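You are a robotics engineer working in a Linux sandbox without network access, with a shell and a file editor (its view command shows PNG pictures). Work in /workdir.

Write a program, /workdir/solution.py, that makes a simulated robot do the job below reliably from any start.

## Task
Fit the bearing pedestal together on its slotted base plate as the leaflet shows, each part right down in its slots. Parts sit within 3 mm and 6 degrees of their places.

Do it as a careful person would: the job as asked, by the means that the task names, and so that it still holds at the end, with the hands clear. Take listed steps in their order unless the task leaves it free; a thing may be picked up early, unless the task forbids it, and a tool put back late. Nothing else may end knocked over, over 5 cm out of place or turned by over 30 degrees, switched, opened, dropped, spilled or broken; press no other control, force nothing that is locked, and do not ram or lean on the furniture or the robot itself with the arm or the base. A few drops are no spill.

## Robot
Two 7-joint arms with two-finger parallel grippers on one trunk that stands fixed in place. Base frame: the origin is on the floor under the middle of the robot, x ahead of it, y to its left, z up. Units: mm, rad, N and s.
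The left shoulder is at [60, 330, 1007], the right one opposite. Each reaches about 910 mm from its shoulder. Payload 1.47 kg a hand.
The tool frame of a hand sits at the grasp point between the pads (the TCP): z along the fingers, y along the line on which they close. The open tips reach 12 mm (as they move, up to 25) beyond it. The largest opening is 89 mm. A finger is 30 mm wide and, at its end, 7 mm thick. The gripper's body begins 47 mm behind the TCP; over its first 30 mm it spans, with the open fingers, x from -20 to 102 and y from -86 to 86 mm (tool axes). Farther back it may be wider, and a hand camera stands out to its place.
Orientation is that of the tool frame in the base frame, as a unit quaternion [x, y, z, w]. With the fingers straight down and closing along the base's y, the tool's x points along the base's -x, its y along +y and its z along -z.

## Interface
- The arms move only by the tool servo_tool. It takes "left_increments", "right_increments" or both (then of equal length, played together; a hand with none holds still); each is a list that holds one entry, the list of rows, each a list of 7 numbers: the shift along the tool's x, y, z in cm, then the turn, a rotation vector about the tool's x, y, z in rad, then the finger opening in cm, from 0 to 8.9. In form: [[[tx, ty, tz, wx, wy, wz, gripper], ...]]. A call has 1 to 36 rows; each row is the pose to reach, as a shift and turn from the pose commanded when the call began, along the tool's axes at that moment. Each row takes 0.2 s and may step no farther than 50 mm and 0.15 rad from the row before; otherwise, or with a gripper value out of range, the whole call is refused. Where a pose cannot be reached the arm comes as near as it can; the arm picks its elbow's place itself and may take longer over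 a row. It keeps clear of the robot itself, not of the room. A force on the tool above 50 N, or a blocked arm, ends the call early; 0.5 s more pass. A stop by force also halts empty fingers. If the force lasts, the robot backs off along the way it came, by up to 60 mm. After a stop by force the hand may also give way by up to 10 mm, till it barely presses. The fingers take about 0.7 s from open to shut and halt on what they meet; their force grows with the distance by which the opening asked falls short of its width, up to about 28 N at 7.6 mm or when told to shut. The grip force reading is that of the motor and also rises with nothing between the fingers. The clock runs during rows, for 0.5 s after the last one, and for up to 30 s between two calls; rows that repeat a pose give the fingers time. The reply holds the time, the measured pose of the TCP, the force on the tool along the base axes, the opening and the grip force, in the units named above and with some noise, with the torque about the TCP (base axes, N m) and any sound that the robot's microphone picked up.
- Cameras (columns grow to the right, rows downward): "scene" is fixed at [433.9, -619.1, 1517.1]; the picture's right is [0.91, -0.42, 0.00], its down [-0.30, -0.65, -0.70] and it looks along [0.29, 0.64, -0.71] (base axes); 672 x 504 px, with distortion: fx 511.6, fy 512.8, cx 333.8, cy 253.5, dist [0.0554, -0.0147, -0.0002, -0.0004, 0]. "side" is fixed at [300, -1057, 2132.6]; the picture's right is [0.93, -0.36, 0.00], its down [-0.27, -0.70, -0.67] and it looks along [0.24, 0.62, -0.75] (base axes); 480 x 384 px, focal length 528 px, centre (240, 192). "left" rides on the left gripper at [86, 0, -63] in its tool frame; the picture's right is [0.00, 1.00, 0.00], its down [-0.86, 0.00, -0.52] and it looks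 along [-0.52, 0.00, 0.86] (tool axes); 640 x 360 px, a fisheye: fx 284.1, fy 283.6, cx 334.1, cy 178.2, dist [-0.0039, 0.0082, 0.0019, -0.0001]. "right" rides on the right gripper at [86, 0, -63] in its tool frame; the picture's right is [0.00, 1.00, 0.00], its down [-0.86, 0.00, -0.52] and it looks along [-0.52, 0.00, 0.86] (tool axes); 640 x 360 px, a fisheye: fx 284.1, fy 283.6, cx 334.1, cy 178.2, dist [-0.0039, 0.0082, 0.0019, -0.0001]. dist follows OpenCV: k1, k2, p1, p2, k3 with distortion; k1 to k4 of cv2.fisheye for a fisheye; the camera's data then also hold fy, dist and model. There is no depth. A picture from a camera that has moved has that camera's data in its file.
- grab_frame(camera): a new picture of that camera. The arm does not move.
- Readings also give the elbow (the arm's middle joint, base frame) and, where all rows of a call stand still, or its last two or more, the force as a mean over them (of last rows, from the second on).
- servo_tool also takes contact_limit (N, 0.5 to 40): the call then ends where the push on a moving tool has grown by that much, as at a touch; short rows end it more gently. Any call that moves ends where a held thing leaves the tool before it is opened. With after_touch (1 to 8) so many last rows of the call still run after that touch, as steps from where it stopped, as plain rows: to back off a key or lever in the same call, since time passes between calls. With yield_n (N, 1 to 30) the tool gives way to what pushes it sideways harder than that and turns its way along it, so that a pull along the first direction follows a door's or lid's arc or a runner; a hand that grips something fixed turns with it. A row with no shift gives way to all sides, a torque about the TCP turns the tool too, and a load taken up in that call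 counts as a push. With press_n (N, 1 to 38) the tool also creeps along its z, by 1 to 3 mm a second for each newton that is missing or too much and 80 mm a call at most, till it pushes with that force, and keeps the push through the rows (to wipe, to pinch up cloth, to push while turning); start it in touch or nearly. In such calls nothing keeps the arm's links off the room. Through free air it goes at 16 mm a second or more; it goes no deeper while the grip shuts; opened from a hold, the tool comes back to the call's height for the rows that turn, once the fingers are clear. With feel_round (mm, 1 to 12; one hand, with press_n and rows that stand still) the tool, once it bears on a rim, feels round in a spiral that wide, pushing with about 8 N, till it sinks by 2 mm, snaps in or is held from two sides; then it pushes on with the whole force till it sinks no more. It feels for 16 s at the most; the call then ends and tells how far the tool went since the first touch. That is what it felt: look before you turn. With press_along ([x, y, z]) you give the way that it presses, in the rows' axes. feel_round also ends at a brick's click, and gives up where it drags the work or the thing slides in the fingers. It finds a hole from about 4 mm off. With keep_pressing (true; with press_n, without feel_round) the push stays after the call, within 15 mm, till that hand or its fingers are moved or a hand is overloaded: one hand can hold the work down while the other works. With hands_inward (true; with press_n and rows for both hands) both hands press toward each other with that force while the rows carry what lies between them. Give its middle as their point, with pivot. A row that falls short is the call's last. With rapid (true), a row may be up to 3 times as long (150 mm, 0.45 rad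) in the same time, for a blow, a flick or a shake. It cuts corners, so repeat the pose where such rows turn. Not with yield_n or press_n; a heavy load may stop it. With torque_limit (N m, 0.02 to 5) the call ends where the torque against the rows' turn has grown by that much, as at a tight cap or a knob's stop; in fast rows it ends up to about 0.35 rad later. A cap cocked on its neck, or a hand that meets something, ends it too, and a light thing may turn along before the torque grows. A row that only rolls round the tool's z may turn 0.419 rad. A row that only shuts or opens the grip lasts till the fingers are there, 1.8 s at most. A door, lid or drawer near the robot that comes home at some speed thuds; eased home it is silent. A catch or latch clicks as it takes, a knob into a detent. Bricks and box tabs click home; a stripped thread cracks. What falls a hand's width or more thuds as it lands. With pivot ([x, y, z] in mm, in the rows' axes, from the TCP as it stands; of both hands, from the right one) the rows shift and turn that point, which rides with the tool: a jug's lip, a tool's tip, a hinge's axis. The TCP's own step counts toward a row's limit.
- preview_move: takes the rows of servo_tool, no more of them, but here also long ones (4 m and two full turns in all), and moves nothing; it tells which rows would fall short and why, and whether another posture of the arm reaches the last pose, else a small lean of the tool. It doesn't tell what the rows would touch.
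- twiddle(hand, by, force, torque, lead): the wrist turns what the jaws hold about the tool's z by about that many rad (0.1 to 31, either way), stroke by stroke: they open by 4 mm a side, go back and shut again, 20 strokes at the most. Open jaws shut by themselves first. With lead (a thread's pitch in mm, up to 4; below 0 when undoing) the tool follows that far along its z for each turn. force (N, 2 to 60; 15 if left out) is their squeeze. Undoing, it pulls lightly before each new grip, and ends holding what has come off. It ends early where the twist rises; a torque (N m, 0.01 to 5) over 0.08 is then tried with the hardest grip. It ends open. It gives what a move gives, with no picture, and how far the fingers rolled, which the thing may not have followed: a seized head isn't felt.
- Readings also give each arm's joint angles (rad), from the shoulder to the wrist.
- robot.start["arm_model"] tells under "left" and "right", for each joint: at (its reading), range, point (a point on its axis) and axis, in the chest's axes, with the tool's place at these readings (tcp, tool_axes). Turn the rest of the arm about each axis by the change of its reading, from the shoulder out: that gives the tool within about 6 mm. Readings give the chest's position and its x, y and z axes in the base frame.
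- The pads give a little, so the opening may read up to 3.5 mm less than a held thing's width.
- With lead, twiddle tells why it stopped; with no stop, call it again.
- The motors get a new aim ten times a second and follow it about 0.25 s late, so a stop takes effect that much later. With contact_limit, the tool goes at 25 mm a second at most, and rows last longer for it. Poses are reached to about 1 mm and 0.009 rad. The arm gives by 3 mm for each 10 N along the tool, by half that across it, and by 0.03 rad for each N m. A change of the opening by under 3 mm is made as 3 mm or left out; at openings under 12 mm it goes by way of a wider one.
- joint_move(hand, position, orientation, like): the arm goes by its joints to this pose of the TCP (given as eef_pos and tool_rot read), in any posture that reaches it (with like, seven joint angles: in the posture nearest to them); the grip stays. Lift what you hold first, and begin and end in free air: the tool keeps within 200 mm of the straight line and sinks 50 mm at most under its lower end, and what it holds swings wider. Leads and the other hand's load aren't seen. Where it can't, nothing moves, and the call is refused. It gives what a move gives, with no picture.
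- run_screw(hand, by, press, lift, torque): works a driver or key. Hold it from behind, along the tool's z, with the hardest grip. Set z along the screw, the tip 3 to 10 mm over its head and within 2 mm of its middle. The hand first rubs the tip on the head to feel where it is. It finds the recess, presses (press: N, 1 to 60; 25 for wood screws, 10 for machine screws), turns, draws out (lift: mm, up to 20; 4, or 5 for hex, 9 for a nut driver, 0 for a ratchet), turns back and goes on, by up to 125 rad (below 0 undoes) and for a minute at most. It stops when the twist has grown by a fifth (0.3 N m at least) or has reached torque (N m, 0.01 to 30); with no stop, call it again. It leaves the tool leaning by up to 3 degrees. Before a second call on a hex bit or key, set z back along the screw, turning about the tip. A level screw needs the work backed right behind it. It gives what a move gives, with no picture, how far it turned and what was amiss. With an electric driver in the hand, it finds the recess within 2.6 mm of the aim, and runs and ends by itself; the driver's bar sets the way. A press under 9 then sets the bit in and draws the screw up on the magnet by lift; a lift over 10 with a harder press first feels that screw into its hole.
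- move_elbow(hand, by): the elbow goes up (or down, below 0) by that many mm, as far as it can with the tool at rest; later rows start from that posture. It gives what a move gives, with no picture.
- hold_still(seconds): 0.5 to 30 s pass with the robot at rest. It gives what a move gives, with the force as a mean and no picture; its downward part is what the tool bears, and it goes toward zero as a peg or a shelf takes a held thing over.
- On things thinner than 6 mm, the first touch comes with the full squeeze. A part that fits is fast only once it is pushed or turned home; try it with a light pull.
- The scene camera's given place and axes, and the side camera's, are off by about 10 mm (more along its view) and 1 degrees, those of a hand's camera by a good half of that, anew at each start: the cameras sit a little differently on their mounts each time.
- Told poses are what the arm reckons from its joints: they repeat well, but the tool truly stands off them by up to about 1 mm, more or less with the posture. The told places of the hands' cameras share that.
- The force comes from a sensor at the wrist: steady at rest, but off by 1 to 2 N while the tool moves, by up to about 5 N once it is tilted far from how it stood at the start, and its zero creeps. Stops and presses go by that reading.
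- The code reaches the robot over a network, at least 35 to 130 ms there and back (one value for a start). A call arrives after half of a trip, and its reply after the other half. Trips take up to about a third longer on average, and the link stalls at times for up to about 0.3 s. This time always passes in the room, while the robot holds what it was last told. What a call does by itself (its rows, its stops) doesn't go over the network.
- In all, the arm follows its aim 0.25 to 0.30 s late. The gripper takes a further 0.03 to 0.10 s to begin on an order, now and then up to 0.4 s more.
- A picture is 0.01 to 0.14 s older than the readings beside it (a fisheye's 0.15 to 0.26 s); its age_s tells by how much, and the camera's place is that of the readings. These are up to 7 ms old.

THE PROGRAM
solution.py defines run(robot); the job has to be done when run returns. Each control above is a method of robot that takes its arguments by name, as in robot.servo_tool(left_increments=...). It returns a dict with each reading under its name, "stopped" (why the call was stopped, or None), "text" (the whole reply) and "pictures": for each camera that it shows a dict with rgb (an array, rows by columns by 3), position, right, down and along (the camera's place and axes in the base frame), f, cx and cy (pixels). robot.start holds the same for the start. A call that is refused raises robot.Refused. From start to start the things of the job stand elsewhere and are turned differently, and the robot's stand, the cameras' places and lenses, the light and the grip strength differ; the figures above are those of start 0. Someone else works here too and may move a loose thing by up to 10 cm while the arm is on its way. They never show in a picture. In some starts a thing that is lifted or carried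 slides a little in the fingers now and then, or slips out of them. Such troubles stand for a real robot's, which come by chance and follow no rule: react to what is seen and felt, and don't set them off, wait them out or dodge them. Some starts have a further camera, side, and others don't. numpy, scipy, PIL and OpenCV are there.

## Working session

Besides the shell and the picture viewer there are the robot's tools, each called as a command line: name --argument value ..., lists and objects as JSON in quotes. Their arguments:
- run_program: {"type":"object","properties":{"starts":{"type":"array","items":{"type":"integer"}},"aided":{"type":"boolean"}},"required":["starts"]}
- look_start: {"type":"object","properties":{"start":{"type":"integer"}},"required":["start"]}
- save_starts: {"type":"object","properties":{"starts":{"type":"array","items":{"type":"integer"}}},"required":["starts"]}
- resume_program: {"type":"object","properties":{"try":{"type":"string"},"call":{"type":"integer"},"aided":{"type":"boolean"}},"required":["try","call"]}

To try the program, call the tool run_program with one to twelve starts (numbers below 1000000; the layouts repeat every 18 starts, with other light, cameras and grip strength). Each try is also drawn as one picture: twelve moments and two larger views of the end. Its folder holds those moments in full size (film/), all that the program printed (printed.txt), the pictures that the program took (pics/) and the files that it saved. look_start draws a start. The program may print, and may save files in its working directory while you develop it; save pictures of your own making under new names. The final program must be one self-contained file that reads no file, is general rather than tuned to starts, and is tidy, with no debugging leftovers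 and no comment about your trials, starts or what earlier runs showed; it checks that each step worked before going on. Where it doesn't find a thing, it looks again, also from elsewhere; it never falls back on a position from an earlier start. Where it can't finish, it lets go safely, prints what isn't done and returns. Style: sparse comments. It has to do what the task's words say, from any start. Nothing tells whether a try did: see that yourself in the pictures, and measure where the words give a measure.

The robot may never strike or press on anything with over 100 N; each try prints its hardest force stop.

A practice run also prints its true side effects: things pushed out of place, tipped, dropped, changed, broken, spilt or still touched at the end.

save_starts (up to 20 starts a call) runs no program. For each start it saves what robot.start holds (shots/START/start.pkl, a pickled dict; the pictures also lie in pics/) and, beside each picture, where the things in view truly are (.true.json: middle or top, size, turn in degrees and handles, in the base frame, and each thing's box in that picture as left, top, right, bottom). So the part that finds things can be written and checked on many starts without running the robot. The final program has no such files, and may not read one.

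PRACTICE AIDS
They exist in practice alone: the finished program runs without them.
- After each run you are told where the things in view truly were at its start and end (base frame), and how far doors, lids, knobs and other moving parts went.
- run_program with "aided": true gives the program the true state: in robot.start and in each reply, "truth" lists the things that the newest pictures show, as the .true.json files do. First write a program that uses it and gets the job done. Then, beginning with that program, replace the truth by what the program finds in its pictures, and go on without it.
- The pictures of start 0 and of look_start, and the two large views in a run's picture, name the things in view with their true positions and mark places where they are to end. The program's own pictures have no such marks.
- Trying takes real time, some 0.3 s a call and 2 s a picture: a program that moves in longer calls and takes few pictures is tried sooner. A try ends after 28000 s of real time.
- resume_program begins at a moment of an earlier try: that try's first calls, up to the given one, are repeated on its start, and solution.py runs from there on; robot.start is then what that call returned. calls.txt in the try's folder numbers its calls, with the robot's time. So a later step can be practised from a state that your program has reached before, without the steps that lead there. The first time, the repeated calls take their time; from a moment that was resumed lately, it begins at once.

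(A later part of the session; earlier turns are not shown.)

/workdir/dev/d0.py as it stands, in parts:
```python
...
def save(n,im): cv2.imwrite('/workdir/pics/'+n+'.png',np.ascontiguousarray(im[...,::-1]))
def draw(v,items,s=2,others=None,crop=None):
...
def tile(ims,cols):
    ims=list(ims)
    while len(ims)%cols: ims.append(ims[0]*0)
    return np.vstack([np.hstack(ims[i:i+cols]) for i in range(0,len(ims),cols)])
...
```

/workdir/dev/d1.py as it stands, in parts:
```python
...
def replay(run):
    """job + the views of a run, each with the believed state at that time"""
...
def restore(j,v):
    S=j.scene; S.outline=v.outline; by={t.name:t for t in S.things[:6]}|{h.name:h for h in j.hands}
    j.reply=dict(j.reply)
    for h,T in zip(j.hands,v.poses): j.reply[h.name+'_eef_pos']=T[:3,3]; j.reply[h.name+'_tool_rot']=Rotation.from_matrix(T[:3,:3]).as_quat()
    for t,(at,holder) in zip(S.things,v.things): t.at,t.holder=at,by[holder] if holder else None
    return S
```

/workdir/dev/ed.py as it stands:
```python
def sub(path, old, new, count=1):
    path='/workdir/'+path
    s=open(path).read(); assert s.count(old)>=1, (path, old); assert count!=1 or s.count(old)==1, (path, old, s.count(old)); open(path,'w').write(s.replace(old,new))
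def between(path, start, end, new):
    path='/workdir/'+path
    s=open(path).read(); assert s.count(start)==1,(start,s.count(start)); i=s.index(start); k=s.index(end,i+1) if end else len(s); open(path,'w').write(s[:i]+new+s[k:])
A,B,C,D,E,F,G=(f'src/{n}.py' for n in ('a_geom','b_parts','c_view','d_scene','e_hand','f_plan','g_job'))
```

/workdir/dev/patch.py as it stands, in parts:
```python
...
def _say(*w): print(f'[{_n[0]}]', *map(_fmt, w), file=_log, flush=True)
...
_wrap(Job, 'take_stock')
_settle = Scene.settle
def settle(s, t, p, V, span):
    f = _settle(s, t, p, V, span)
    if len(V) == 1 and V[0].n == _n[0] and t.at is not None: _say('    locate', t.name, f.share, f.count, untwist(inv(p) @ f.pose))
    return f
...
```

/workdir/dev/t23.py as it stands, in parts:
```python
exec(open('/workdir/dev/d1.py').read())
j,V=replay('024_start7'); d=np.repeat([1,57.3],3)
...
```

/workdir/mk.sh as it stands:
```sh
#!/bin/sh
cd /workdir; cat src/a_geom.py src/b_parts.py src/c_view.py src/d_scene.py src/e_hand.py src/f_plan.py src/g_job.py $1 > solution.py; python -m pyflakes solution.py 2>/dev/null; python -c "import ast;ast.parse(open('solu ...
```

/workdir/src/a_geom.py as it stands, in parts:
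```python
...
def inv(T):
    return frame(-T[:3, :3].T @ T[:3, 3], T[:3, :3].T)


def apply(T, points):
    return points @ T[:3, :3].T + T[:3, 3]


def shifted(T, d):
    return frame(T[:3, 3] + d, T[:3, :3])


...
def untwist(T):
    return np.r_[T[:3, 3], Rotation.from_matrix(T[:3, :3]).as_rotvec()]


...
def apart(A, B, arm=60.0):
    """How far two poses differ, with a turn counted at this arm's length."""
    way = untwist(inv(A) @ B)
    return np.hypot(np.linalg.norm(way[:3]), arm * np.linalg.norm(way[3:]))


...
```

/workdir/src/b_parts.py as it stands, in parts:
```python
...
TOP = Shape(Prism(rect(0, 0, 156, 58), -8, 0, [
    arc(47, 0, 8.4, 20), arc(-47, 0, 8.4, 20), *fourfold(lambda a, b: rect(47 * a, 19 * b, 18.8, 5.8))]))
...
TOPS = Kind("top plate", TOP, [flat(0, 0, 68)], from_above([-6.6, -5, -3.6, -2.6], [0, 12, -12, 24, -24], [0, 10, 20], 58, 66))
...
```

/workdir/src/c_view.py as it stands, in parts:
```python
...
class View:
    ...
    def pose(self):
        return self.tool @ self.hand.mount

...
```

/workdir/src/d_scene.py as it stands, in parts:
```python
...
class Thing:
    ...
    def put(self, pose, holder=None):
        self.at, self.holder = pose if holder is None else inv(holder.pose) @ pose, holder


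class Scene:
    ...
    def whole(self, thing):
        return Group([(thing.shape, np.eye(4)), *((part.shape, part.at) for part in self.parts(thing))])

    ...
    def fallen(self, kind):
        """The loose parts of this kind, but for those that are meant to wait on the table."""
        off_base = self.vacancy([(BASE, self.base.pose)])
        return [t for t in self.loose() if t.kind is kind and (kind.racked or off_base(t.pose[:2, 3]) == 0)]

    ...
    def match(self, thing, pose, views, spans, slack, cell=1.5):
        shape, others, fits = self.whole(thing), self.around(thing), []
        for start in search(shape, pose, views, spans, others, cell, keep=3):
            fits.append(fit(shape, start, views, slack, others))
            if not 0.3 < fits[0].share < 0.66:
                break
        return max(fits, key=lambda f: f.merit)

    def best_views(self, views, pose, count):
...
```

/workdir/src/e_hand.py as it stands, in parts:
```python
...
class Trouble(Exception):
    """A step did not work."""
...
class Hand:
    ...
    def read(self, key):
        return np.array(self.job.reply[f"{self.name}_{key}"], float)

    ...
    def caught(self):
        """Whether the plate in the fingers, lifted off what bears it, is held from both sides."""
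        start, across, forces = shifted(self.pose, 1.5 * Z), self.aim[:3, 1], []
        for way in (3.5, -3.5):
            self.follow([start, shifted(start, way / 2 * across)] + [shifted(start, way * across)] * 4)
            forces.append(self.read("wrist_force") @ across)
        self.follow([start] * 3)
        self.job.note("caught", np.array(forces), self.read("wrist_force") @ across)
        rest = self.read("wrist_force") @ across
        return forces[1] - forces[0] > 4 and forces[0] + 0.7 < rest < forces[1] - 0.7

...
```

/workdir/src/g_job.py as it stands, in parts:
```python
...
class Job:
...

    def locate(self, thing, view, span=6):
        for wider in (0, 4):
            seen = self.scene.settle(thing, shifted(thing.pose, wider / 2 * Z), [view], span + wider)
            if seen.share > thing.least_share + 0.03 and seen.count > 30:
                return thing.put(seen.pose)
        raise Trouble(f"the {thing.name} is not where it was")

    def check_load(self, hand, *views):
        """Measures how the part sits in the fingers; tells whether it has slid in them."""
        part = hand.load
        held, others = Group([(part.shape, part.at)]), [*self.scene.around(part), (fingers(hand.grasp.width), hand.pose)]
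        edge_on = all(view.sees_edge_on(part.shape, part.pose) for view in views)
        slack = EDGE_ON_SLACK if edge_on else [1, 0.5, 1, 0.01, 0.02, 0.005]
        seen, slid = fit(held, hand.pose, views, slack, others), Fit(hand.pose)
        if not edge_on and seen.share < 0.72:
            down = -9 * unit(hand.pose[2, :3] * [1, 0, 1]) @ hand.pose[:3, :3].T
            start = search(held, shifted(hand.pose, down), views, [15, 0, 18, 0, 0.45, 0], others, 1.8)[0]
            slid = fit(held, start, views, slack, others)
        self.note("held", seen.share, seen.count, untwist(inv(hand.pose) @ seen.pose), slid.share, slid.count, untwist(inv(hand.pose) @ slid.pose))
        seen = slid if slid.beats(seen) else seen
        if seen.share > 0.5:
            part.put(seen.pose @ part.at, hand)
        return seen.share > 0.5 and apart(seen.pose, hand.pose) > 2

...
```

```bash
cd /workdir; cat > /tmp/e.py <<'E'
exec(open('/workdir/dev/ed.py').read())
between(G,'    def locate(','    def check_load','''    def locate(self, thing, view, span=6):
        fits = []
        for reach, rise in ((0, 0), (span, 0), (span + 4, 2)):
            fits.append(self.scene.settle(thing, shifted(thing.pose, rise * Z), [view], reach))
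            seen = max(fits, key=lambda f: f.share - 0.02 * min(5, apart(f.pose, thing.pose)))
            if reach and seen.share > thing.least_share + 0.03 and seen.count > 30:
                return thing.put(seen.pose)
        raise Trouble(f"the {thing.name} is not where it was")

''')
sub(D,'''        return max(fits, key=lambda f: f.merit)
''','''        return max(fits, key=lambda f: f.share)
''')
sub(D,'''(kind.racked or off_base(t.pose[:2, 3]) == 0)]''','''(kind.racked or off_base(apply(t.pose, t.shape.points)[:, :2]).min() < 10)]''')
sub(E,'forces[1] - forces[0] > 4 and','forces[1] - forces[0] > 3.2 and')
sub('dev/patch.py','''    if len(V) == 1 and V[0].n == _n[0] and t.at is not None: _say('    locate', t.name, f.share, f.count, untwist(inv(p) @ f.pose))''','''    if len(V) == 1 and V[0].n == _n[0] and t.at is not None and span: _say('    locate', t.name, f.share, f.count, untwist(inv(p) @ f.pose), _near[0].share, _near[0].count, '' if apart(_near[0].pose, f.pose) < 0.7 else f'DIFF {apart(_near[0].pose, f.pose):.1f}')
    _near[0] = f''')
sub('dev/patch.py','_settle = Scene.settle','_settle = Scene.settle; _near = [None]')
E
python /tmp/e.py; cat > dev/t24.py <<'E'
exec(open('/workdir/dev/d1.py').read())
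j,V=replay('025_start35'); B=None; ims=[]
for v in V:
    if 379<=v.n<=394 or v.n in(415,419):
        S=restore(j,v); h=j.hands[0]; h.grasp=TOPS.grasps[0]
        if B is None: B=S.base.pose
        S.base.put(B); out=[]
        for r in (0,6):
            f=S.settle(S.base,B,[v],r); out.append((round(f.share,2),f.count,untwist(inv(B)@f.pose)[:3].round(1)))
        j.locate(S.base,v); print(v.n,out,untwist(inv(B)@S.base.pose)[:3].round(1))
        ims.append(draw(v,[(S.whole(S.base),S.base.pose)],1.5,[(TOP,S.top.pose)]))
save('a',tile(ims[:4],2))
E
python dev/t24.py
```

```text
379 [(np.float64(0.56), 125, array([ 0.3,  0. , -0.2])), (np.float64(0.64), 221, array([-5.2,  0.2,  0.1]))] [ 0.3  0.  -0.2]
382 [(np.float64(0.69), 136, array([ 0.2,  0.2, -0.3])), (np.float64(0.69), 136, array([ 0.2,  0.2, -0.3]))] [ 0.2  0.2 -0.3]
385 [(np.float64(0.83), 126, array([ 0.2,  0.3, -0.1])), (np.float64(0.83), 126, array([ 0.2,  0.3, -0.1]))] [ 0.2  0.3 -0.1]
388 [(np.float64(0.63), 130, array([ 0.2,  0.1, -0.1])), (np.float64(0.66), 222, array([-4.2,  0.3, -0.1]))] [ 0.2  0.1 -0.1]
391 [(np.float64(0.54), 143, array([ 0.3, -0.1, -0.4])), (np.float64(0.54), 143, array([ 0.3, -0.1, -0.4]))] [ 0.3 -0.1 -0.4]
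394 [(np.float64(0.59), 132, array([-0.1,  0. , -0.1])), (np.float64(0.59), 132, array([-0.1,  0. , -0.1]))] [-0.1  0.  -0.1]
415 [(np.float64(0.68), 133, array([ 0.1,  0.2, -0.2])), (np.float64(0.68), 133, array([ 0.1,  0.2, -0.2]))] [ 0.1  0.2 -0.2]
419 [(np.float64(0.75), 135, array([ 0.3,  0.1, -0.1])), (np.float64(0.75), 135, array([ 0.3,  0.1, -0.1]))] [ 0.3  0.1 -0.1]
```

View /workdir/pics/a.png

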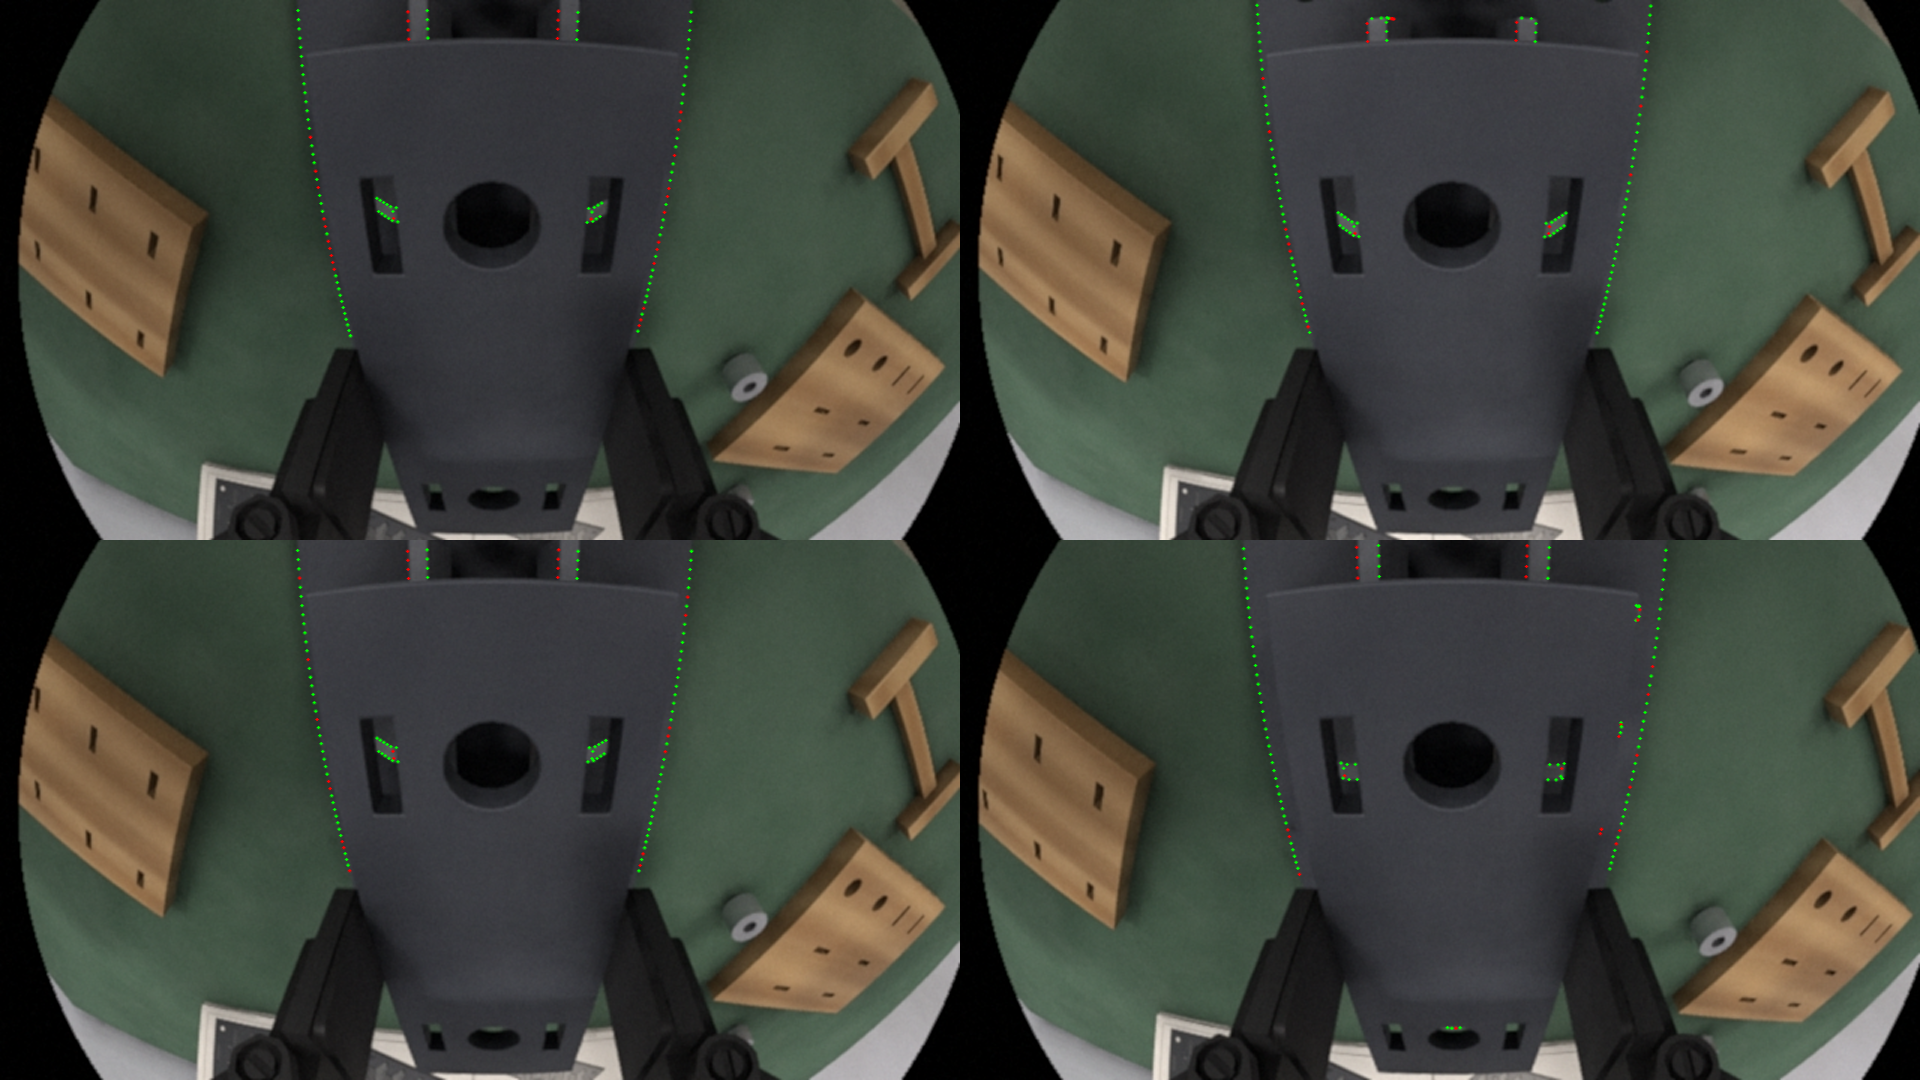

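```bash
cd /workdir; cat > /tmp/e.py <<'E'
exec(open('/workdir/dev/ed.py').read())
sub(G,'''            if reach and seen.share > thing.least_share + 0.03 and seen.count > 30:
''','''            hidden = thing is self.scene.base and seen.count < 250
            if reach and seen.share > thing.least_share + (-0.12 if hidden else 0.03) and seen.count > 30:
''')
E
python /tmp/e.py; ./mk.sh dev/patch.py
```

```text
2096 solution.py
```

run_program --starts '[36,37,38,40,41,45,47,48,49]' --aided true

```text
start 36: the program ran to its end; ended at 1112 s after 616 calls; force stops 0; side effects: none; picture: runs/026_start36/film.png
truly, at the start (base frame, mm): slotted base plate middle [665.0, 42.0, 744.0], turned 167.0 degrees; long web plate middle [803.0, 285.0, 788.0], turned -90.0 degrees; cross rib middle [702.0, -180.0, 784.0], turned -25.0 degrees; lifting lug middle [693.0, 365.0, 780.0], turned 0.0 degrees; round boss middle [864.0, 202.0, 752.0], turned 83.0 degrees; long web plate middle [753.0, 285.0, 788.0], turned -90.0 degrees; cross rib middle [680.0, -227.0, 784.0], turned -25.0 degrees; lifting lug middle [693.0, 315.0, 780.0], turned 0.0 degrees; round boss middle [696.0, 53.0, 760.0], turned 74.0 degrees; gusset middle [694.0, -300.0, 779.0], turned -25.0 degrees; gusset middle [668.0, -354.0, 779.0], turned -25.0 degrees; gusset middle [615.0, -263.0, 779.0], turned 155.0 degrees; gusset middle [590.0, -317.0, 779.0], turned 155.0 degrees; top plate middle [594.0, 125.0, 757.0], turned -117.0 degrees
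truly, at the end (base frame, mm): slotted base plate middle [579.0, 55.0, 744.0], turned 169.0 degrees; long web plate middle [575.0, 36.0, 778.0], turned -11.0 degrees; cross rib middle [510.0, 68.0, 774.0], turned 79.0 degrees; lifting lug middle [693.0, 34.0, 770.0], turned -101.0 degrees; round boss middle [626.0, 46.0, 821.0], turned 163.0 degrees; long web plate middle [582.0, 73.0, 778.0], turned -11.0 degrees; cross rib middle [648.0, 42.0, 774.0], turned -100.0 degrees; lifting lug middle [465.0, 76.0, 770.0], turned 79.0 degrees; round boss middle [533.0, 63.0, 821.0], turned -25.0 degrees; gusset middle [563.0, 102.0, 769.0], turned 79.0 degrees; gusset middle [594.0, 8.0, 769.0], turned -101.0 degrees; gusset middle [611.0, 93.0, 769.0], turned 79.0 degrees; gusset middle [547.0, 17.0, 769.0], turned -101.0 degrees; top plate middle [579.0, 55.0, 812.0], turned -11.0 degrees

start 37: the program ran to its end; ended at 1288 s after 705 calls; force stops 0; side effects: none; picture: runs/026_start37/film.png
truly, at the start (base frame, mm): slotted base plate middle [596.0, 172.0, 744.0], turned -95.0 degrees; long web plate middle [716.0, 447.0, 788.0], turned -95.0 degrees; cross rib middle [689.0, -54.0, 784.0], turned -2.0 degrees; lifting lug middle [614.0, 537.0, 780.0], turned -5.0 degrees; round boss middle [745.0, 150.0, 752.0], turned 96.0 degrees; long web plate middle [666.0, 452.0, 788.0], turned -95.0 degrees; cross rib middle [687.0, -106.0, 784.0], turned -2.0 degrees; lifting lug middle [609.0, 487.0, 780.0], turned -5.0 degrees; round boss middle [627.0, 75.0, 760.0], turned 12.0 degrees; gusset middle [729.0, -167.0, 779.0], turned -2.0 degrees; gusset middle [727.0, -227.0, 779.0], turned -2.0 degrees; gusset middle [642.0, -165.0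, 779.0], turned 178.0 degrees; gusset middle [641.0, -225.0, 779.0], turned 178.0 degrees; top plate middle [566.0, 278.0, 757.0], turned 90.0 degrees; plate rest middle [490.0, 415.0, 748.0], turned -90.0 degrees; small parts board middle [686.0, -146.0, 749.0], turned -92.0 degrees
truly, at the end (base frame, mm): slotted base plate middle [530.0, 111.0, 744.0], turned -95.0 degrees; long web plate middle [511.0, 113.0, 778.0], turned -95.0 degrees; cross rib middle [537.0, 181.0, 774.0], turned 175.0 degrees; lifting lug middle [541.0, 226.0, 770.0], turned -6.0 degrees; round boss middle [534.0, 158.0, 821.0], turned 91.0 degrees; long web plate middle [549.0, 109.0, 778.0], turned -95.0 degrees; cross rib middle [523.0, 41.0, 774.0], turned -5.0 degrees; lifting lug middle [519.0, -5.0, 770.0], turned -5.0 degrees; round boss middle [525.0, 65.0, 821.0], turned -42.0 degrees; gusset middle [575.0, 130.0, 769.0], turned -5.0 degrees; gusset middle [571.0, 83.0, 769.0], turned -5.0 degrees; gusset middle [489.0, 139.0, 769.0], turned 175.0 degrees; gusset middle [484.0, 91.0, 769.0], turned 175.0 degrees; top plate middle [530.0, 111.0, 812.0], turned 84.0 degrees; plate rest middle [490.0, 415.0, 748.0], turned -90.0 degrees; large parts board middle [658.0, 452.0, 749.0], turned -95.0 degrees
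a web slipped out of the fingers; looking again
a web slipped out of the fingers; looking again

start 38: the program ran to its end; ended at 1317 s after 712 calls; force stops 0; side effects: none; picture: runs/026_start38/film.png
truly, at the start (base frame, mm): slotted base plate middle [667.0, 17.0, 744.0], turned -20.0 degrees; long web plate middle [765.0, 330.0, 788.0], turned -89.0 degrees; cross rib middle [538.0, -155.0, 784.0], turned 10.0 degrees; lifting lug middle [653.0, 408.0, 780.0], turned 1.0 degrees; round boss middle [448.0, 160.0, 752.0], turned -19.0 degrees; long web plate middle [715.0, 329.0, 788.0], turned -89.0 degrees; cross rib middle [546.0, -206.0, 784.0], turned 10.0 degrees; lifting lug middle [654.0, 358.0, 780.0], turned 1.0 degrees; round boss middle [585.0, -14.0, 760.0], turned -170.0 degrees; gusset middle [599.0, -258.0, 779.0], turned 10.0 degrees; gusset middle [609.0, -317.0, 779.0], turned 10.0 degrees; gusset middle [514.0, -272.0, 779.0], turned -170.0 degrees; gusset middle [523.0, -332.0, 779.0], turned -170.0 degrees; top plate middle [612.0, 145.0, 757.0], turned -88.0 degrees; small parts board middle [553.0, -246.0, 749.0], turned -80.0 degrees; plate rest middle [540.0, 315.0, 748.0], turned -90.0 degrees
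truly, at the end (base frame, mm): slotted base plate middle [584.0, 54.0, 744.0], turned -20.0 degrees; long web plate middle [577.0, 36.0, 778.0], turned -20.0 degrees; cross rib middle [650.0, 31.0, 774.0], turned 70.0 degrees; lifting lug middle [693.0, 15.0, 770.0], turned 71.0 degrees; round boss middle [539.0, 70.0, 821.0], turned 171.0 degrees; long web plate middle [590.0, 72.0, 778.0], turned -20.0 degrees; cross rib middle [518.0, 78.0, 774.0], turned 70.0 degrees; lifting lug middle [474.0, 93.0, 770.0], turned -110.0 degrees; round boss middle [627.0, 38.0, 821.0], turned 168.0 degrees; gusset middle [592.0, 5.0, 769.0], turned -110.0 degrees; gusset middle [576.0, 103.0, 769.0], turned 70.0 degrees; gusset middle [546.0, 21.0, 769.0], turned -110.0 degrees; gusset middle [621.0, 87.0, 769.0], turned 70.0 degrees; top plate middle [583.0, 54.0, 812.0], turned -20.0 degrees; plate rest middle [540.0, 315.0, 748.0], turned -90.0 degrees; small parts board middle [553.0, -246.0, 749.0], turned -80.0 degrees
a lug slipped out of the fingers; looking again
a lug slipped out of the fingers; looking again
a top plate slipped out of the fingers; looking again

start 40: the program ran to its end; ended at 931 s after 543 calls; force stops 0; side effects: none; picture: runs/026_start40/film.png
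truly, at the start (base frame, mm): slotted base plate middle [664.0, 29.0, 744.0], turned -91.0 degrees; long web plate middle [781.0, 367.0, 788.0], turned -103.0 degrees; cross rib middle [610.0, -187.0, 784.0], turned -2.0 degrees; lifting lug middle [693.0, 471.0, 780.0], turned -13.0 degrees; round boss middle [738.0, 52.0, 760.0], turned 30.0 degrees; long web plate middle [732.0, 379.0, 788.0], turned -103.0 degrees; cross rib middle [608.0, -239.0, 784.0], turned -2.0 degrees; lifting lug middle [681.0, 422.0, 780.0], turned -13.0 degrees; round boss middle [474.0, 373.0, 752.0], turned 70.0 degrees; gusset middle [649.0, -301.0, 779.0], turned -2.0 degrees; gusset middle [646.0, -361.0, 779.0], turned -2.0 degrees; gusset middle [562.0, -297.0, 779.0], turned 178.0 degrees; gusset middle [559.0, -357.0, 779.0], turned 178.0 degrees; top plate middle [519.0, 264.0, 756.0], turned 177.0 degrees; plate rest middle [546.0, 292.0, 748.0], turned -92.0 degrees; small parts board middle [606.0, -279.0, 749.0], turned -92.0 degrees
truly, at the end (base frame, mm): slotted base plate middle [617.0, 9.0, 744.0], turned -94.0 degrees; long web plate middle [635.0, 7.0, 778.0], turned -94.0 degrees; cross rib middle [611.0, -61.0, 774.0], turned -4.0 degrees; lifting lug middle [625.0, 125.0, 770.0], turned -4.0 degrees; round boss middle [613.0, -38.0, 822.0], turned 168.0 degrees; long web plate middle [598.0, 10.0, 778.0], turned -94.0 degrees; cross rib middle [622.0, 79.0, 774.0], turned 176.0 degrees; lifting lug middle [608.0, -107.0, 770.0], turned 176.0 degrees; round boss middle [620.0, 55.0, 821.0], turned 92.0 degrees; gusset middle [571.0, -12.0, 769.0], turned 176.0 degrees; gusset middle [658.0, -18.0, 769.0], turned -4.0 degrees; gusset middle [662.0,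 30.0, 769.0], turned -4.0 degrees; gusset middle [575.0, 36.0, 769.0], turned 176.0 degrees; top plate middle [616.0, 8.0, 812.0], turned 86.0 degrees; plate rest middle [546.0, 292.0, 748.0], turned -92.0 degrees; small parts board middle [606.0, -279.0, 749.0], turned -92.0 degrees

start 41: the program ran to its end; ended at 856 s after 502 calls; force stops 0; side effects: none; picture: runs/026_start41/film.png
truly, at the start (base frame, mm): slotted base plate middle [605.0, -59.0, 744.0], turned 174.0 degrees; long web plate middle [747.0, 256.0, 788.0], turned -90.0 degrees; cross rib middle [593.0, -265.0, 784.0], turned 21.0 degrees; lifting lug middle [638.0, 337.0, 780.0], turned 0.0 degrees; round boss middle [806.0, -34.0, 752.0], turned 4.0 degrees; long web plate middle [697.0, 256.0, 788.0], turned -90.0 degrees; cross rib middle [612.0, -314.0, 784.0], turned 21.0 degrees; lifting lug middle [638.0, 287.0, 780.0], turned 0.0 degrees; round boss middle [536.0, 336.0, 752.0], turned -168.0 degrees; gusset middle [674.0, -354.0, 779.0], turned 21.0 degrees; gusset middle [696.0, -409.0, 779.0], turned 21.0 degrees; gusset middle [593.0, -385.0, 779.0], turned -159.0 degrees; gusset middle [615.0, -441.0, 779.0], turned -159.0 degrees; top plate middle [520.0, 41.0, 751.0], turned -125.0 degrees; plate rest middle [522.0, 247.0, 748.0], turned -102.0 degrees; small parts board middle [626.0, -351.0, 749.0], turned -69.0 degrees
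truly, at the end (base frame, mm): slotted base plate middle [546.0, -20.0, 744.0], turned 174.0 degrees; long web plate middle [549.0, -1.0, 778.0], turned -6.0 degrees; cross rib middle [616.0, -27.0, 774.0], turned -96.0 degrees; lifting lug middle [662.0, -33.0, 770.0], turned -97.0 degrees; round boss middle [500.0, -15.0, 821.0], turned 150.0 degrees; long web plate middle [544.0, -38.0, 778.0], turned 174.0 degrees; cross rib middle [477.0, -12.0, 774.0], turned -96.0 degrees; lifting lug middle [431.0, -7.0, 770.0], turned -96.0 degrees; round boss middle [594.0, -25.0, 821.0], turned -85.0 degrees; gusset middle [575.0, 21.0, 769.0], turned 83.0 degrees; gusset middle [565.0, -65.0, 769.0], turned -96.0 degrees; gusset middle [518.0, -60.0, 769.0], turned -96.0 degrees; gusset middle [528.0, 27.0, 769.0], turned 83.0 degrees; top plate middle [547.0, -20.0, 812.0], turned 174.0 degrees; small parts board middle [626.0, -351.0, 749.0], turned -68.0 degrees; plate rest middle [522.0, 247.0, 748.0], turned -102.0 degrees

start 45: the program ran to its end; ended at 1153 s after 606 calls; force stops 0; side effects: none; picture: runs/026_start45/film.png
truly, at the start (base frame, mm): slotted base plate middle [688.0, 111.0, 744.0], turned -171.0 degrees; long web plate middle [803.0, 435.0, 788.0], turned -90.0 degrees; cross rib middle [703.0, -49.0, 784.0], turned 2.0 degrees; lifting lug middle [693.0, 515.0, 780.0], turned 0.0 degrees; round boss middle [608.0, 206.0, 752.0], turned 6.0 degrees; long web plate middle [753.0, 435.0, 788.0], turned -90.0 degrees; cross rib middle [705.0, -101.0, 784.0], turned 2.0 degrees; lifting lug middle [693.0, 465.0, 780.0], turned 0.0 degrees; round boss middle [870.0, 475.0, 752.0], turned 169.0 degrees; gusset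 middle [751.0, -159.0, 779.0], turned 2.0 degrees; gusset middle [753.0, -219.0, 779.0], turned 2.0 degrees; gusset middle [664.0, -162.0, 779.0], turned -178.0 degrees; gusset middle [666.0, -222.0, 779.0], turned -178.0 degrees; top plate middle [588.0, 344.0, 758.0], turned 80.0 degrees; plate rest middle [565.0, 424.0, 748.0], turned -80.0 degrees
truly, at the end (base frame, mm): slotted base plate middle [565.0, 59.0, 744.0], turned -172.0 degrees; long web plate middle [562.0, 78.0, 778.0], turned 8.0 degrees; cross rib middle [635.0, 69.0, 774.0], turned -82.0 degrees; lifting lug middle [680.0, 76.0, 770.0], turned -82.0 degrees; round boss middle [612.0, 66.0, 821.0], turned 167.0 degrees; long web plate middle [568.0, 40.0, 778.0], turned -172.0 degrees; cross rib middle [496.0, 49.0, 774.0], turned -82.0 degrees; lifting lug middle [450.0, 43.0, 770.0], turned -82.0 degrees; round boss middle [518.0, 52.0, 821.0], turned -120.0 degrees; gusset middle [583.0, 106.0, 769.0], turned 98.0 degrees; gusset middle [548.0, 13.0, 769.0], turned -82.0 degrees; gusset middle [595.0, 19.0, 769.0], turned -82.0 degrees; gusset middle [535.0, 99.0, 769.0], turned 98.0 degrees; top plate middle [565.0, 59.0, 812.0], turned 8.0 degrees; plate rest middle [563.0, 425.0, 748.0], turned -81.0 degrees

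start 47: the program ran to its end; ended at 860 s after 487 calls; force stops 0; side effects: none; picture: runs/026_start47/film.png
truly, at the start (base frame, mm): slotted base plate middle [561.0, 46.0, 744.0], turned -81.0 degrees; long web plate middle [717.0, 341.0, 788.0], turned -101.0 degrees; cross rib middle [510.0, -168.0, 784.0], turned 6.0 degrees; lifting lug middle [624.0, 440.0, 780.0], turned -11.0 degrees; round boss middle [708.0, 146.0, 752.0], turned -43.0 degrees; long web plate middle [668.0, 350.0, 788.0], turned -101.0 degrees; cross rib middle [516.0, -220.0, 784.0], turned 6.0 degrees; lifting lug middle [615.0, 390.0, 780.0], turned -11.0 degrees; round boss middle [714.0, -45.0, 752.0], turned -119.0 degrees; gusset middle [565.0, -275.0, 779.0], turned 6.0 degrees; gusset middle [572.0, -335.0, 779.0], turned 6.0 degrees; gusset middle [479.0, -284.0, 779.0], turned -174.0 degrees; gusset middle [485.0, -344.0, 779.0], turned -174.0 degrees; top plate middle [514.0, 131.0, 752.0], turned -25.0 degrees; small parts board middle [520.0, -260.0, 749.0], turned -84.0 degrees; plate rest middle [490.0, 315.0, 748.0], turned -90.0 degrees
truly, at the end (base frame, mm): slotted base plate middle [561.0, 46.0, 744.0], turned -81.0 degrees; long web plate middle [580.0, 49.0, 778.0], turned 99.0 degrees; cross rib middle [550.0, 115.0, 774.0], turned 9.0 degrees; lifting lug middle [543.0, 160.0, 770.0], turned 9.0 degrees; round boss middle [569.0, -1.0, 821.0], turned -95.0 degrees; long web plate middle [542.0, 43.0, 778.0], turned 99.0 degrees; cross rib middle [572.0, -23.0, 774.0], turned 9.0 degrees; lifting lug middle [579.0, -69.0, 770.0], turned 9.0 degrees; round boss middle [554.0, 92.0, 821.0], turned -119.0 degrees; gusset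 middle [600.0, 76.0, 769.0], turned 9.0 degrees; gusset middle [608.0, 29.0, 769.0], turned 9.0 degrees; gusset middle [521.0, 15.0, 769.0], turned -171.0 degrees; gusset middle [514.0, 63.0, 769.0], turned -171.0 degrees; top plate middle [561.0, 46.0, 812.0], turned 99.0 degrees; plate rest middle [490.0, 315.0, 748.0], turned -90.0 degrees; small parts board middle [520.0, -259.0, 749.0], turned -84.0 degrees

start 48: the program ran to its end; ended at 1040 s after 558 calls; force stops 0; side effects: none; picture: runs/026_start48/film.png
truly, at the start (base frame, mm): slotted base plate middle [571.0, -11.0, 744.0], turned -17.0 degrees; long web plate middle [718.0, 290.0, 788.0], turned -76.0 degrees; cross rib middle [675.0, -231.0, 784.0], turned 8.0 degrees; lifting lug middle [592.0, 341.0, 780.0], turned 14.0 degrees; round boss middle [604.0, -75.0, 760.0], turned 84.0 degrees; long web plate middle [670.0, 278.0, 788.0], turned -76.0 degrees; cross rib middle [682.0, -282.0, 784.0], turned 8.0 degrees; lifting lug middle [604.0, 293.0, 780.0], turned 14.0 degrees; round boss middle [758.0, 22.0, 752.0], turned 81.0 degrees; gusset middle [733.0, -336.0, 779.0], turned 8.0 degrees; gusset middle [741.0, -395.0, 779.0], turned 8.0 degrees; gusset middle [647.0, -348.0, 779.0], turned -172.0 degrees; gusset middle [655.0, -407.0, 779.0], turned -172.0 degrees; top plate middle [468.0, 212.0, 760.0], turned -84.0 degrees; plate rest middle [484.0, 280.0, 748.0], turned -111.0 degrees; large parts board middle [662.0, 276.0, 749.0], turned -76.0 degrees
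truly, at the end (base frame, mm): slotted base plate middle [549.0, 3.0, 744.0], turned -17.0 degrees; long web plate middle [543.0, -16.0, 778.0], turned 163.0 degrees; cross rib middle [616.0, -18.0, 774.0], turned 73.0 degrees; lifting lug middle [660.0, -32.0, 770.0], turned 73.0 degrees; round boss middle [594.0, -11.0, 821.0], turned -113.0 degrees; long web plate middle [555.0, 21.0, 778.0], turned 163.0 degrees; cross rib middle [482.0, 24.0, 774.0], turned 73.0 degrees; lifting lug middle [438.0, 37.0, 770.0], turned 73.0 degrees; round boss middle [504.0, 17.0, 821.0], turned -85.0 degrees; gusset middle [559.0, -46.0, 769.0], turned -107.0 degrees; gusset middle [539.0, 51.0, 769.0], turned 73.0 degrees; gusset middle [513.0, -32.0, 769.0], turned -107.0 degrees; gusset middle [585.0, 37.0, 769.0], turned 73.0 degrees; top plate middle [549.0, 3.0, 812.0], turned -18.0 degrees; plate rest middle [485.0, 280.0, 748.0], turned -112.0 degrees

start 49: the program ran to its end; ended at 984 s after 545 calls; force stops 0; side effects: none; picture: runs/026_start49/film.png
truly, at the start (base frame, mm): slotted base plate middle [640.0, 100.0, 744.0], turned 3.0 degrees; long web plate middle [765.0, 345.0, 788.0], turned -90.0 degrees; cross rib middle [613.0, -43.0, 784.0], turned 11.0 degrees; lifting lug middle [654.0, 425.0, 780.0], turned 0.0 degrees; round boss middle [691.0, 201.0, 752.0], turned -96.0 degrees; long web plate middle [715.0, 345.0, 788.0], turned -90.0 degrees; cross rib middle [623.0, -94.0, 784.0], turned 11.0 degrees; lifting lug middle [655.0, 375.0, 780.0], turned 0.0 degrees; round boss middle [739.0, 170.0, 760.0], turned -98.0 degrees; gusset middle [677.0, -145.0, 779.0], turned 11.0 degrees; gusset middle [689.0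, -204.0, 779.0], turned 11.0 degrees; gusset middle [592.0, -162.0, 779.0], turned -169.0 degrees; gusset middle [603.0, -220.0, 779.0], turned -169.0 degrees; top plate middle [517.0, 248.0, 755.0], turned -115.0 degrees; small parts board middle [631.0, -134.0, 749.0], turned -79.0 degrees
truly, at the end (base frame, mm): slotted base plate middle [557.0, 80.0, 744.0], turned 4.0 degrees; long web plate middle [558.0, 61.0, 778.0], turned 4.0 degrees; cross rib middle [487.0, 75.0, 774.0], turned -86.0 degrees; lifting lug middle [441.0, 72.0, 770.0], turned -86.0 degrees; round boss middle [510.0, 77.0, 821.0], turned 118.0 degrees; long web plate middle [556.0, 99.0, 778.0], turned -176.0 degrees; cross rib middle [627.0, 84.0, 774.0], turned 94.0 degrees; lifting lug middle [673.0, 88.0, 770.0], turned 94.0 degrees; round boss middle [604.0, 83.0, 821.0], turned -123.0 degrees; gusset middle [584.0, 38.0, 769.0], turned -86.0 degrees; gusset middle [530.0, 122.0, 769.0], turned 94.0 degrees; gusset middle [536.0, 34.0, 769.0], turned -86.0 degrees; gusset middle [578.0, 125.0, 769.0], turned 94.0 degrees; top plate middle [557.0, 80.0, 812.0], turned 4.0 degrees; plate rest middle [560.0, 291.0, 748.0], turned -91.0 degrees
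```

```bash
cd /workdir; ls runs/026_start36; cat > dev/odd.sh <<'E'
#!/bin/sh
for d in /workdir/runs/$1_start*; do echo "== $(basename $d) $(tail -1 $d/log.txt)"; grep -v "^      " $d/log.txt | awk '
/TROUBLE|!!|look_closer|examine|nudge|hand_over ->|account|Traceback|Error|take_hold -> False/ {print; next}
/DIFF/ {if ($NF>1.5) print; next}
/ locate / {for(i=1;i<=NF;i++) if ($i ~ /^[01]\.[0-9][0-9]$/) {if ($i<0.6) print; break}; next}
/ inspect .*\[0\.[0-5]/ {print; next}
/ pressed / {s=$0; gsub(/[][]/," ",s); split(s,a," "); if (a[6]>3||a[6]<-2||a[3]=="False"||a[4]^2+a[5]^2>9) print; next}
/ caught / {s=$0; gsub(/[][]/," ",s); split(s,a," "); if (a[4]-a[3]<5||a[5]-a[3]<1.5||a[4]-a[5]<1.5) print; next}
' | cut -c1-170; done
E
chmod +x dev/odd.sh; dev/odd.sh 026
```

```text
calls.txt
film
film.png
log.txt
pics
printed.txt
solution.py
views.pkl
== 026_start36 [616] real 1642.14 cpu 75.96 MB 374
[427]     pressed True [-4.47  1.05 -1.28] [ 3.2  3.8 -2.6]
[490]     pressed True [-0.1  -0.38  6.57] [-0.1 -0.1  0.2]
== 026_start37 [705] real 1895.68 cpu 137.90 MB 571
[134]     pressed True [ 0.22 -0.92  4.41] [ 0.4 -0.2 -2.4]
[185]   !! servo_tool stopped in row 4 (left hand): the held thing left the tool; the commanded pose is now the measured one []
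[185] TROUBLE a web slipped out of the fingers
[226] look_closer -> web [666.9 452.  758.2] yaw 84.5 up [ 0.  -0.6]
[235]   !! servo_tool stopped in row 4 (left hand): the held thing left the tool; the commanded pose is now the measured one []
[235] TROUBLE a web slipped out of the fingers
[282] look_closer -> web [680.8 451.  760.4] yaw -95.5 up [  0.  -57.3]
[311] hand_over -> 4.90 [ 0.7 -0.6 -0.5]
[476]     pressed True [-0.57 -0.61  3.62] [ 0.1  0.  -2.4]
[554]     pressed True [ 0.07 -0.27  3.07] [-0.4 -0.5  0.1]
[704]     inspect top plate [0.59 0.41 0.31]
== 026_start38 [712] real 1834.05 cpu 144.48 MB 526
[156]     locate base plate 0.75 566 [-7.49  0.29 -0.18 -0.06 -0.09  0.13] 0.48 587 DIFF 5.6
[408]   !! joint_move stopped (left hand): the held thing left the tool; the commanded pose is now the measured one ['heard: thud']
[408] TROUBLE a lug slipped out of the fingers
[456] look_closer -> lug [669.9 269.7 760.2] yaw -38.3 up [-0.1 57.3]
[466]   !! servo_tool stopped in row 4 (left hand): the held thing left the tool; the commanded pose is now the measured one []
[466] TROUBLE a lug slipped out of the fingers
[514] look_closer -> lug [659.4 280.1 760.6] yaw -47.9 up [-0.1 57.3]
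[543] hand_over -> 4.80 [ 0.2 -0.7  0. ]
[578]   !! joint_move stopped (left hand): the held thing left the tool; the commanded pose is now the measured one []
[578] TROUBLE a top plate slipped out of the fingers
== 026_start40 [543] real 1349.73 cpu 74.00 MB 399
[152]     pressed True [-2.86 -2.13  0.97] [ 0.1  0.  -1.8]
[159]     locate base plate 0.84 619 [ 0.94  2.94 -0.31  0.02 -0.   -3.11] 0.30 624 DIFF 3.3
[230]     pressed True [-1.47 -3.8  -0.63] [-0.7  0.1  0.2]
[237]     locate base plate 0.76 780 [-2.89  1.31 -0.14  0.02 -0.01 -0.97] 0.33 817 DIFF 3.8
== 026_start41 [502] real 1231.92 cpu 70.20 MB 378
== 026_start45 [606] real 1891.84 cpu 132.62 MB 657
[89] look_closer -> boss [608.4 200.8 752.7] yaw -172.0 up [56.4 10.2]
[110] look_closer -> boss [869.9 474.8 747.3] yaw -0.0 up [-0.1 -0.1]
[173]     pressed True [3.19 0.43 5.46] [ 1.5 -0.4 -3.3]
[180]     locate base plate 0.86 622 [-4.19 -0.14 -0.1   0.04 -0.   -1.46] 0.61 599 DIFF 5.6
[432]     pressed True [-2.36 -2.13  1.84] [ 3.3  0.6 -0.4]
[439]     locate base plate 0.81 1197 [-3.08  0.22 -0.03  0.03 -0.11  0.64] 0.48 1230 DIFF 4.8
[583]     pressed True [ 3.37  1.26 -2.  ] [-1.1 -0.1 -0.3]
== 026_start47 [487] real 1246.59 cpu 71.27 MB 403
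== 026_start48 [558] real 1624.34 cpu 101.93 MB 583
[89] look_closer -> boss [751.8  23.7 752.2] yaw 169.6 up [-57.3   0. ]
[330]     pressed True [-3.18 -0.63 -0.67] [ 0.2  0.6 -2.3]
[493]     locate boss 0.51 84 [-0.09 -0.36 -0.04  0.12 -0.26 -0.  ] 0.51 84 
[514]     locate boss 0.53 77 [0.04 0.07 0.03 0.25 0.04 0.  ] 0.53 77 
[524]     locate base plate 0.86 65 [ 1.02 -4.19 -0.74 -0.02 -0.03 -1.2 ] 0.84 67 DIFF 5.7
[527]     locate base plate 0.93 67 [-0.58 -1.1  -0.44  0.01 -0.02 -2.09] 0.93 67 DIFF 2.6
== 026_start49 [545] real 1496.95 cpu 74.83 MB 384
```

```bash
cd /workdir; f(){ grep -v "^      " runs/026_start$1/log.txt | cut -c1-220 | awk -F'[][]' "\$2>=$2 && \$2<=$3"; echo; }; f 48 485 540; f 36 410 432;  f 37 176 290; f 45 570 590
```

```text
[485]     locate base plate 0.80 1193 [ 0.11 -0.12 -0.07  0.01 -0.04  0.02] 0.80 1193 
[485] park boss
[485] take_hold left boss [751.8  23.7 752.2] yaw 169.6 up [-57.3   0. ] grasp [-18.13   0.     4.79] [ 0.87 -0.    0.5 ] 26 7.28 goal [543.9 163.9 753. ] yaw -135.0 up [-57.3   0. ]
[487]     split [568.5 281.8 974.2] yaw 79.5 up [ 7.7 12.2] 139.60 890.01 829.31
[493]     locate boss 0.51 84 [-0.09 -0.36 -0.04  0.12 -0.26 -0.  ] 0.51 84 
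[496] take_hold -> True 24.00 [-0.37 -0.04  0.3  -0.24 -0.16 -0.  ] [-0.7 -0.1  0. ]
[503]     held 0.74 58 [-0.08  0.17 -0.35 -0.08  0.04 -0.  ] 0.00 0 [0. 0. 0. 0. 0. 0.]
[506]     parked [-0.08 -0.39 -0.13]
[508] take_hold left boss [543.8 163.5 753. ] yaw -135.0 up [-57.3   0. ] grasp [-16.95   0.    24.8 ] [ 0.97  0.   -0.26] 26 4.93 goal [504.2  16.2 817.8] yaw -107.5 up [-0.1 -0.1]
[514]     locate boss 0.53 77 [0.04 0.07 0.03 0.25 0.04 0.  ] 0.53 77 
[517] take_hold -> True 24.00 [-0.31 -0.74  0.23  0.11 -0.08  0.11] [ 0.4 -0.5  0.3]
[519] seat left boss [47.  0. 68.] yaw 90.0 up [-0. -0.]
[519]     split [517.9  88.9 950.4] yaw 64.4 up [-26.   -8.8] 87.19 845.82 645.86
[524]     held 0.77 62 [ 0.06  0.16 -0.13 -0.07  0.24  0.01] 0.00 0 [0. 0. 0. 0. 0. 0.]
[524]     locate base plate 0.86 65 [ 1.02 -4.19 -0.74 -0.02 -0.03 -1.2 ] 0.84 67 DIFF 5.7
[527]     held 0.77 62 [ 0.03  0.   -0.08  0.02  0.12 -0.02] 0.00 0 [0. 0. 0. 0. 0. 0.]
[527]     locate base plate 0.93 67 [-0.58 -1.1  -0.44  0.01 -0.02 -2.09] 0.93 67 DIFF 2.6
[531]     held 0.79 62 [ 0.02  0.01  0.01  0.01  0.09 -0.01] 0.00 0 [0. 0. 0. 0. 0. 0.]
[531]     locate base plate 0.83 465 [-0.62  1.94 -0.31 -0.01  0.11  1.35] 0.83 465 
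[533]     touch [-0.28  0.09 -0.18] [ 0.6 -1.6  2.5]
[535]     pressed True [-0.34  0.12 -0.26] [ 0.9 -1.4  2.7]
[539]     locate base plate 0.81 371 [-0.21  0.24  0.13  0.03 -0.01  0.07] 0.81 371 

[410]     locate small board 0.98 317 [ 0.13 -0.52 -0.25  0.05 -0.1   0.09] 0.98 317 
[413] take_hold -> True 4.80 [-0.35  0.25  0.43  0.03  0.08 -0.18] [0.6 0.3 0.3]
[415] seat right rib [-70.   0.   0.] yaw 90.0 up [-0.  0.]
[419]     held 0.91 89 [ 0.    0.09  0.   -0.4   0.   -0.03] 0.00 0 [0. 0. 0. 0. 0. 0.]
[419]     locate base plate 0.83 1266 [ 0.16 -0.08  0.66  0.07 -0.03 -0.11] 0.83 1266 
[422]     held 0.97 89 [ 0.   -0.01  0.   -0.05  0.   -0.02] 0.00 0 [0. 0. 0. 0. 0. 0.]
[422]     locate base plate 0.85 1232 [-0.17  0.15  0.26 -0.02 -0.    0.03] 0.85 1232 
[424]     touch [-0.76 -0.09  5.11] [ 0.4  0.5 -2.8]
[425]     felt [-4.58  1.05 -1.28] None
[427]     pressed True [-4.47  1.05 -1.28] [ 3.2  3.8 -2.6]
[430]     caught [-8.78  3.41] -2.39

[180]     locate large board 0.82 614 [ 0.05 -0.03  0.22  0.02 -0.03 -0.04] 0.82 614 
[183] take_hold -> True 4.90 [ 0.24 -0.17  0.16 -0.08  0.27  0.01] [-0.3 -0.1  0.9]
[185]   !! servo_tool stopped in row 4 (left hand): the held thing left the tool; the commanded pose is now the measured one []
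[185] TROUBLE a web slipped out of the fingers
[213] seek web 8
[213] candidates ->  | 0.63 1205 [667. 452. 788.]  | 0.63 1205 [667. 452. 789.]  | 0.63 1205 [667. 452. 788.]  | 0.57 1327 [667. 452. 790.]
[226] candidates ->  | 0.70 1162 [667. 452. 788.]  | 0.70 1162 [667. 452. 788.]  | 0.70 1162 [667. 452. 788.]  | 0.57 1383 [667. 452. 792.]
[226] look_closer -> web [666.9 452.  758.2] yaw 84.5 up [ 0.  -0.6]
[226] seek -> [666.9 452.  758.2] yaw 84.5 up [ 0.  -0.6] None
[226] review -> 
[226] take_hold left web [666.9 452.  758.2] yaw 84.5 up [ 0.  -0.6] grasp [ 0.    0.   53.89] [ 0.  0. -1.] 5 0.00 goal [550.3 111.6 748.4] yaw 84.7 up [ 0.1 -0.1]
[230]     locate web 0.72 254 [ 0.    0.07  0.   -0.03  0.    0.09] 0.72 254 
[233] take_hold -> True 4.90 [-0.04 -0.19  0.42  0.28  0.09 -0.04] [-0.2 -0.4  0.6]
[235]   !! servo_tool stopped in row 4 (left hand): the held thing left the tool; the commanded pose is now the measured one []
[235] TROUBLE a web slipped out of the fingers
[263] seek web 8
[263] candidates ->  | 0.73 1109 [711. 448. 761.]  | 0.72 1084 [711. 448. 761.]  | 0.73 1035 [711. 448. 761.]  | 0.73 1025 [711. 448. 761.]
[282] candidates ->  | 0.84 1012 [711. 448. 760.]  | 0.84 1013 [711. 448. 760.]  | 0.83 1013 [711. 448. 760.]  | 0.54 1034 [711. 448. 760.]
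[282] look_closer -> web [680.8 451.  760.4] yaw -95.5 up [  0.  -57.3]
[282] seek -> [680.8 451.  760.4] yaw -95.5 up [  0.  -57.3] None
[282] review -> 
[282] take_hold left web [680.8 451.  760.4] yaw -95.5 up [  0.  -57.3] grasp [-16.11 -19.8   30.  ] [ 0.  1. -0.] 60 5.28 goal [680.8 451.  760.4] yaw -95.5 up [  0.  -57.3]
[287]     locate web 0.87 291 [ 0.52 -0.35 -0.16 -0.2  -0.02 -0.13] 0.87 291 
[290] take_hold -> True 60.00 [-0.42 -0.15 -0.17  0.2   0.1  -0.04] [-1.3 -0.7  0.5]

[572]     held 0.57 63 [ 0.83  0.02  0.54  0.01  0.54 -0.01] 0.73 63 [ 2.49  0.03 -0.99 -0.02  0.13 -0.  ]
[572]     locate base plate 0.78 990 [ 0.44  0.15  0.63 -0.04  0.01  0.07] 0.78 990 
[576]     held 0.70 63 [-0.12  0.04  0.04 -0.01  0.16 -0.  ] 0.69 64 [-0.87 -0.02  2.48  0.01 -3.02 -0.  ]
[576]     locate base plate 0.76 1011 [ 0.29 -0.11 -0.07 -0.01  0.    0.07] 0.76 1011 
[578]     touch [ 0.44 -0.56  7.56] [-1.1  0.  -0.1]
[579]     felt [ 1.47 -2.22  4.58] None
[580]     touch [ 0.93 -1.8   4.78] [-0.6  0.9  0.7]
[581]     felt [ 3.45  1.27 -1.81] stopped in row 2 (left hand): it sank and bears again, or is held from two sides; the commanded pose is now the measured one
[583]     pressed True [ 3.37  1.26 -2.  ] [-1.1 -0.1 -0.3]
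[587]     locate base plate 0.78 900 [-0.66 -0.24 -0.2   0.01 -0.01 -0.06] 0.78 900 
```

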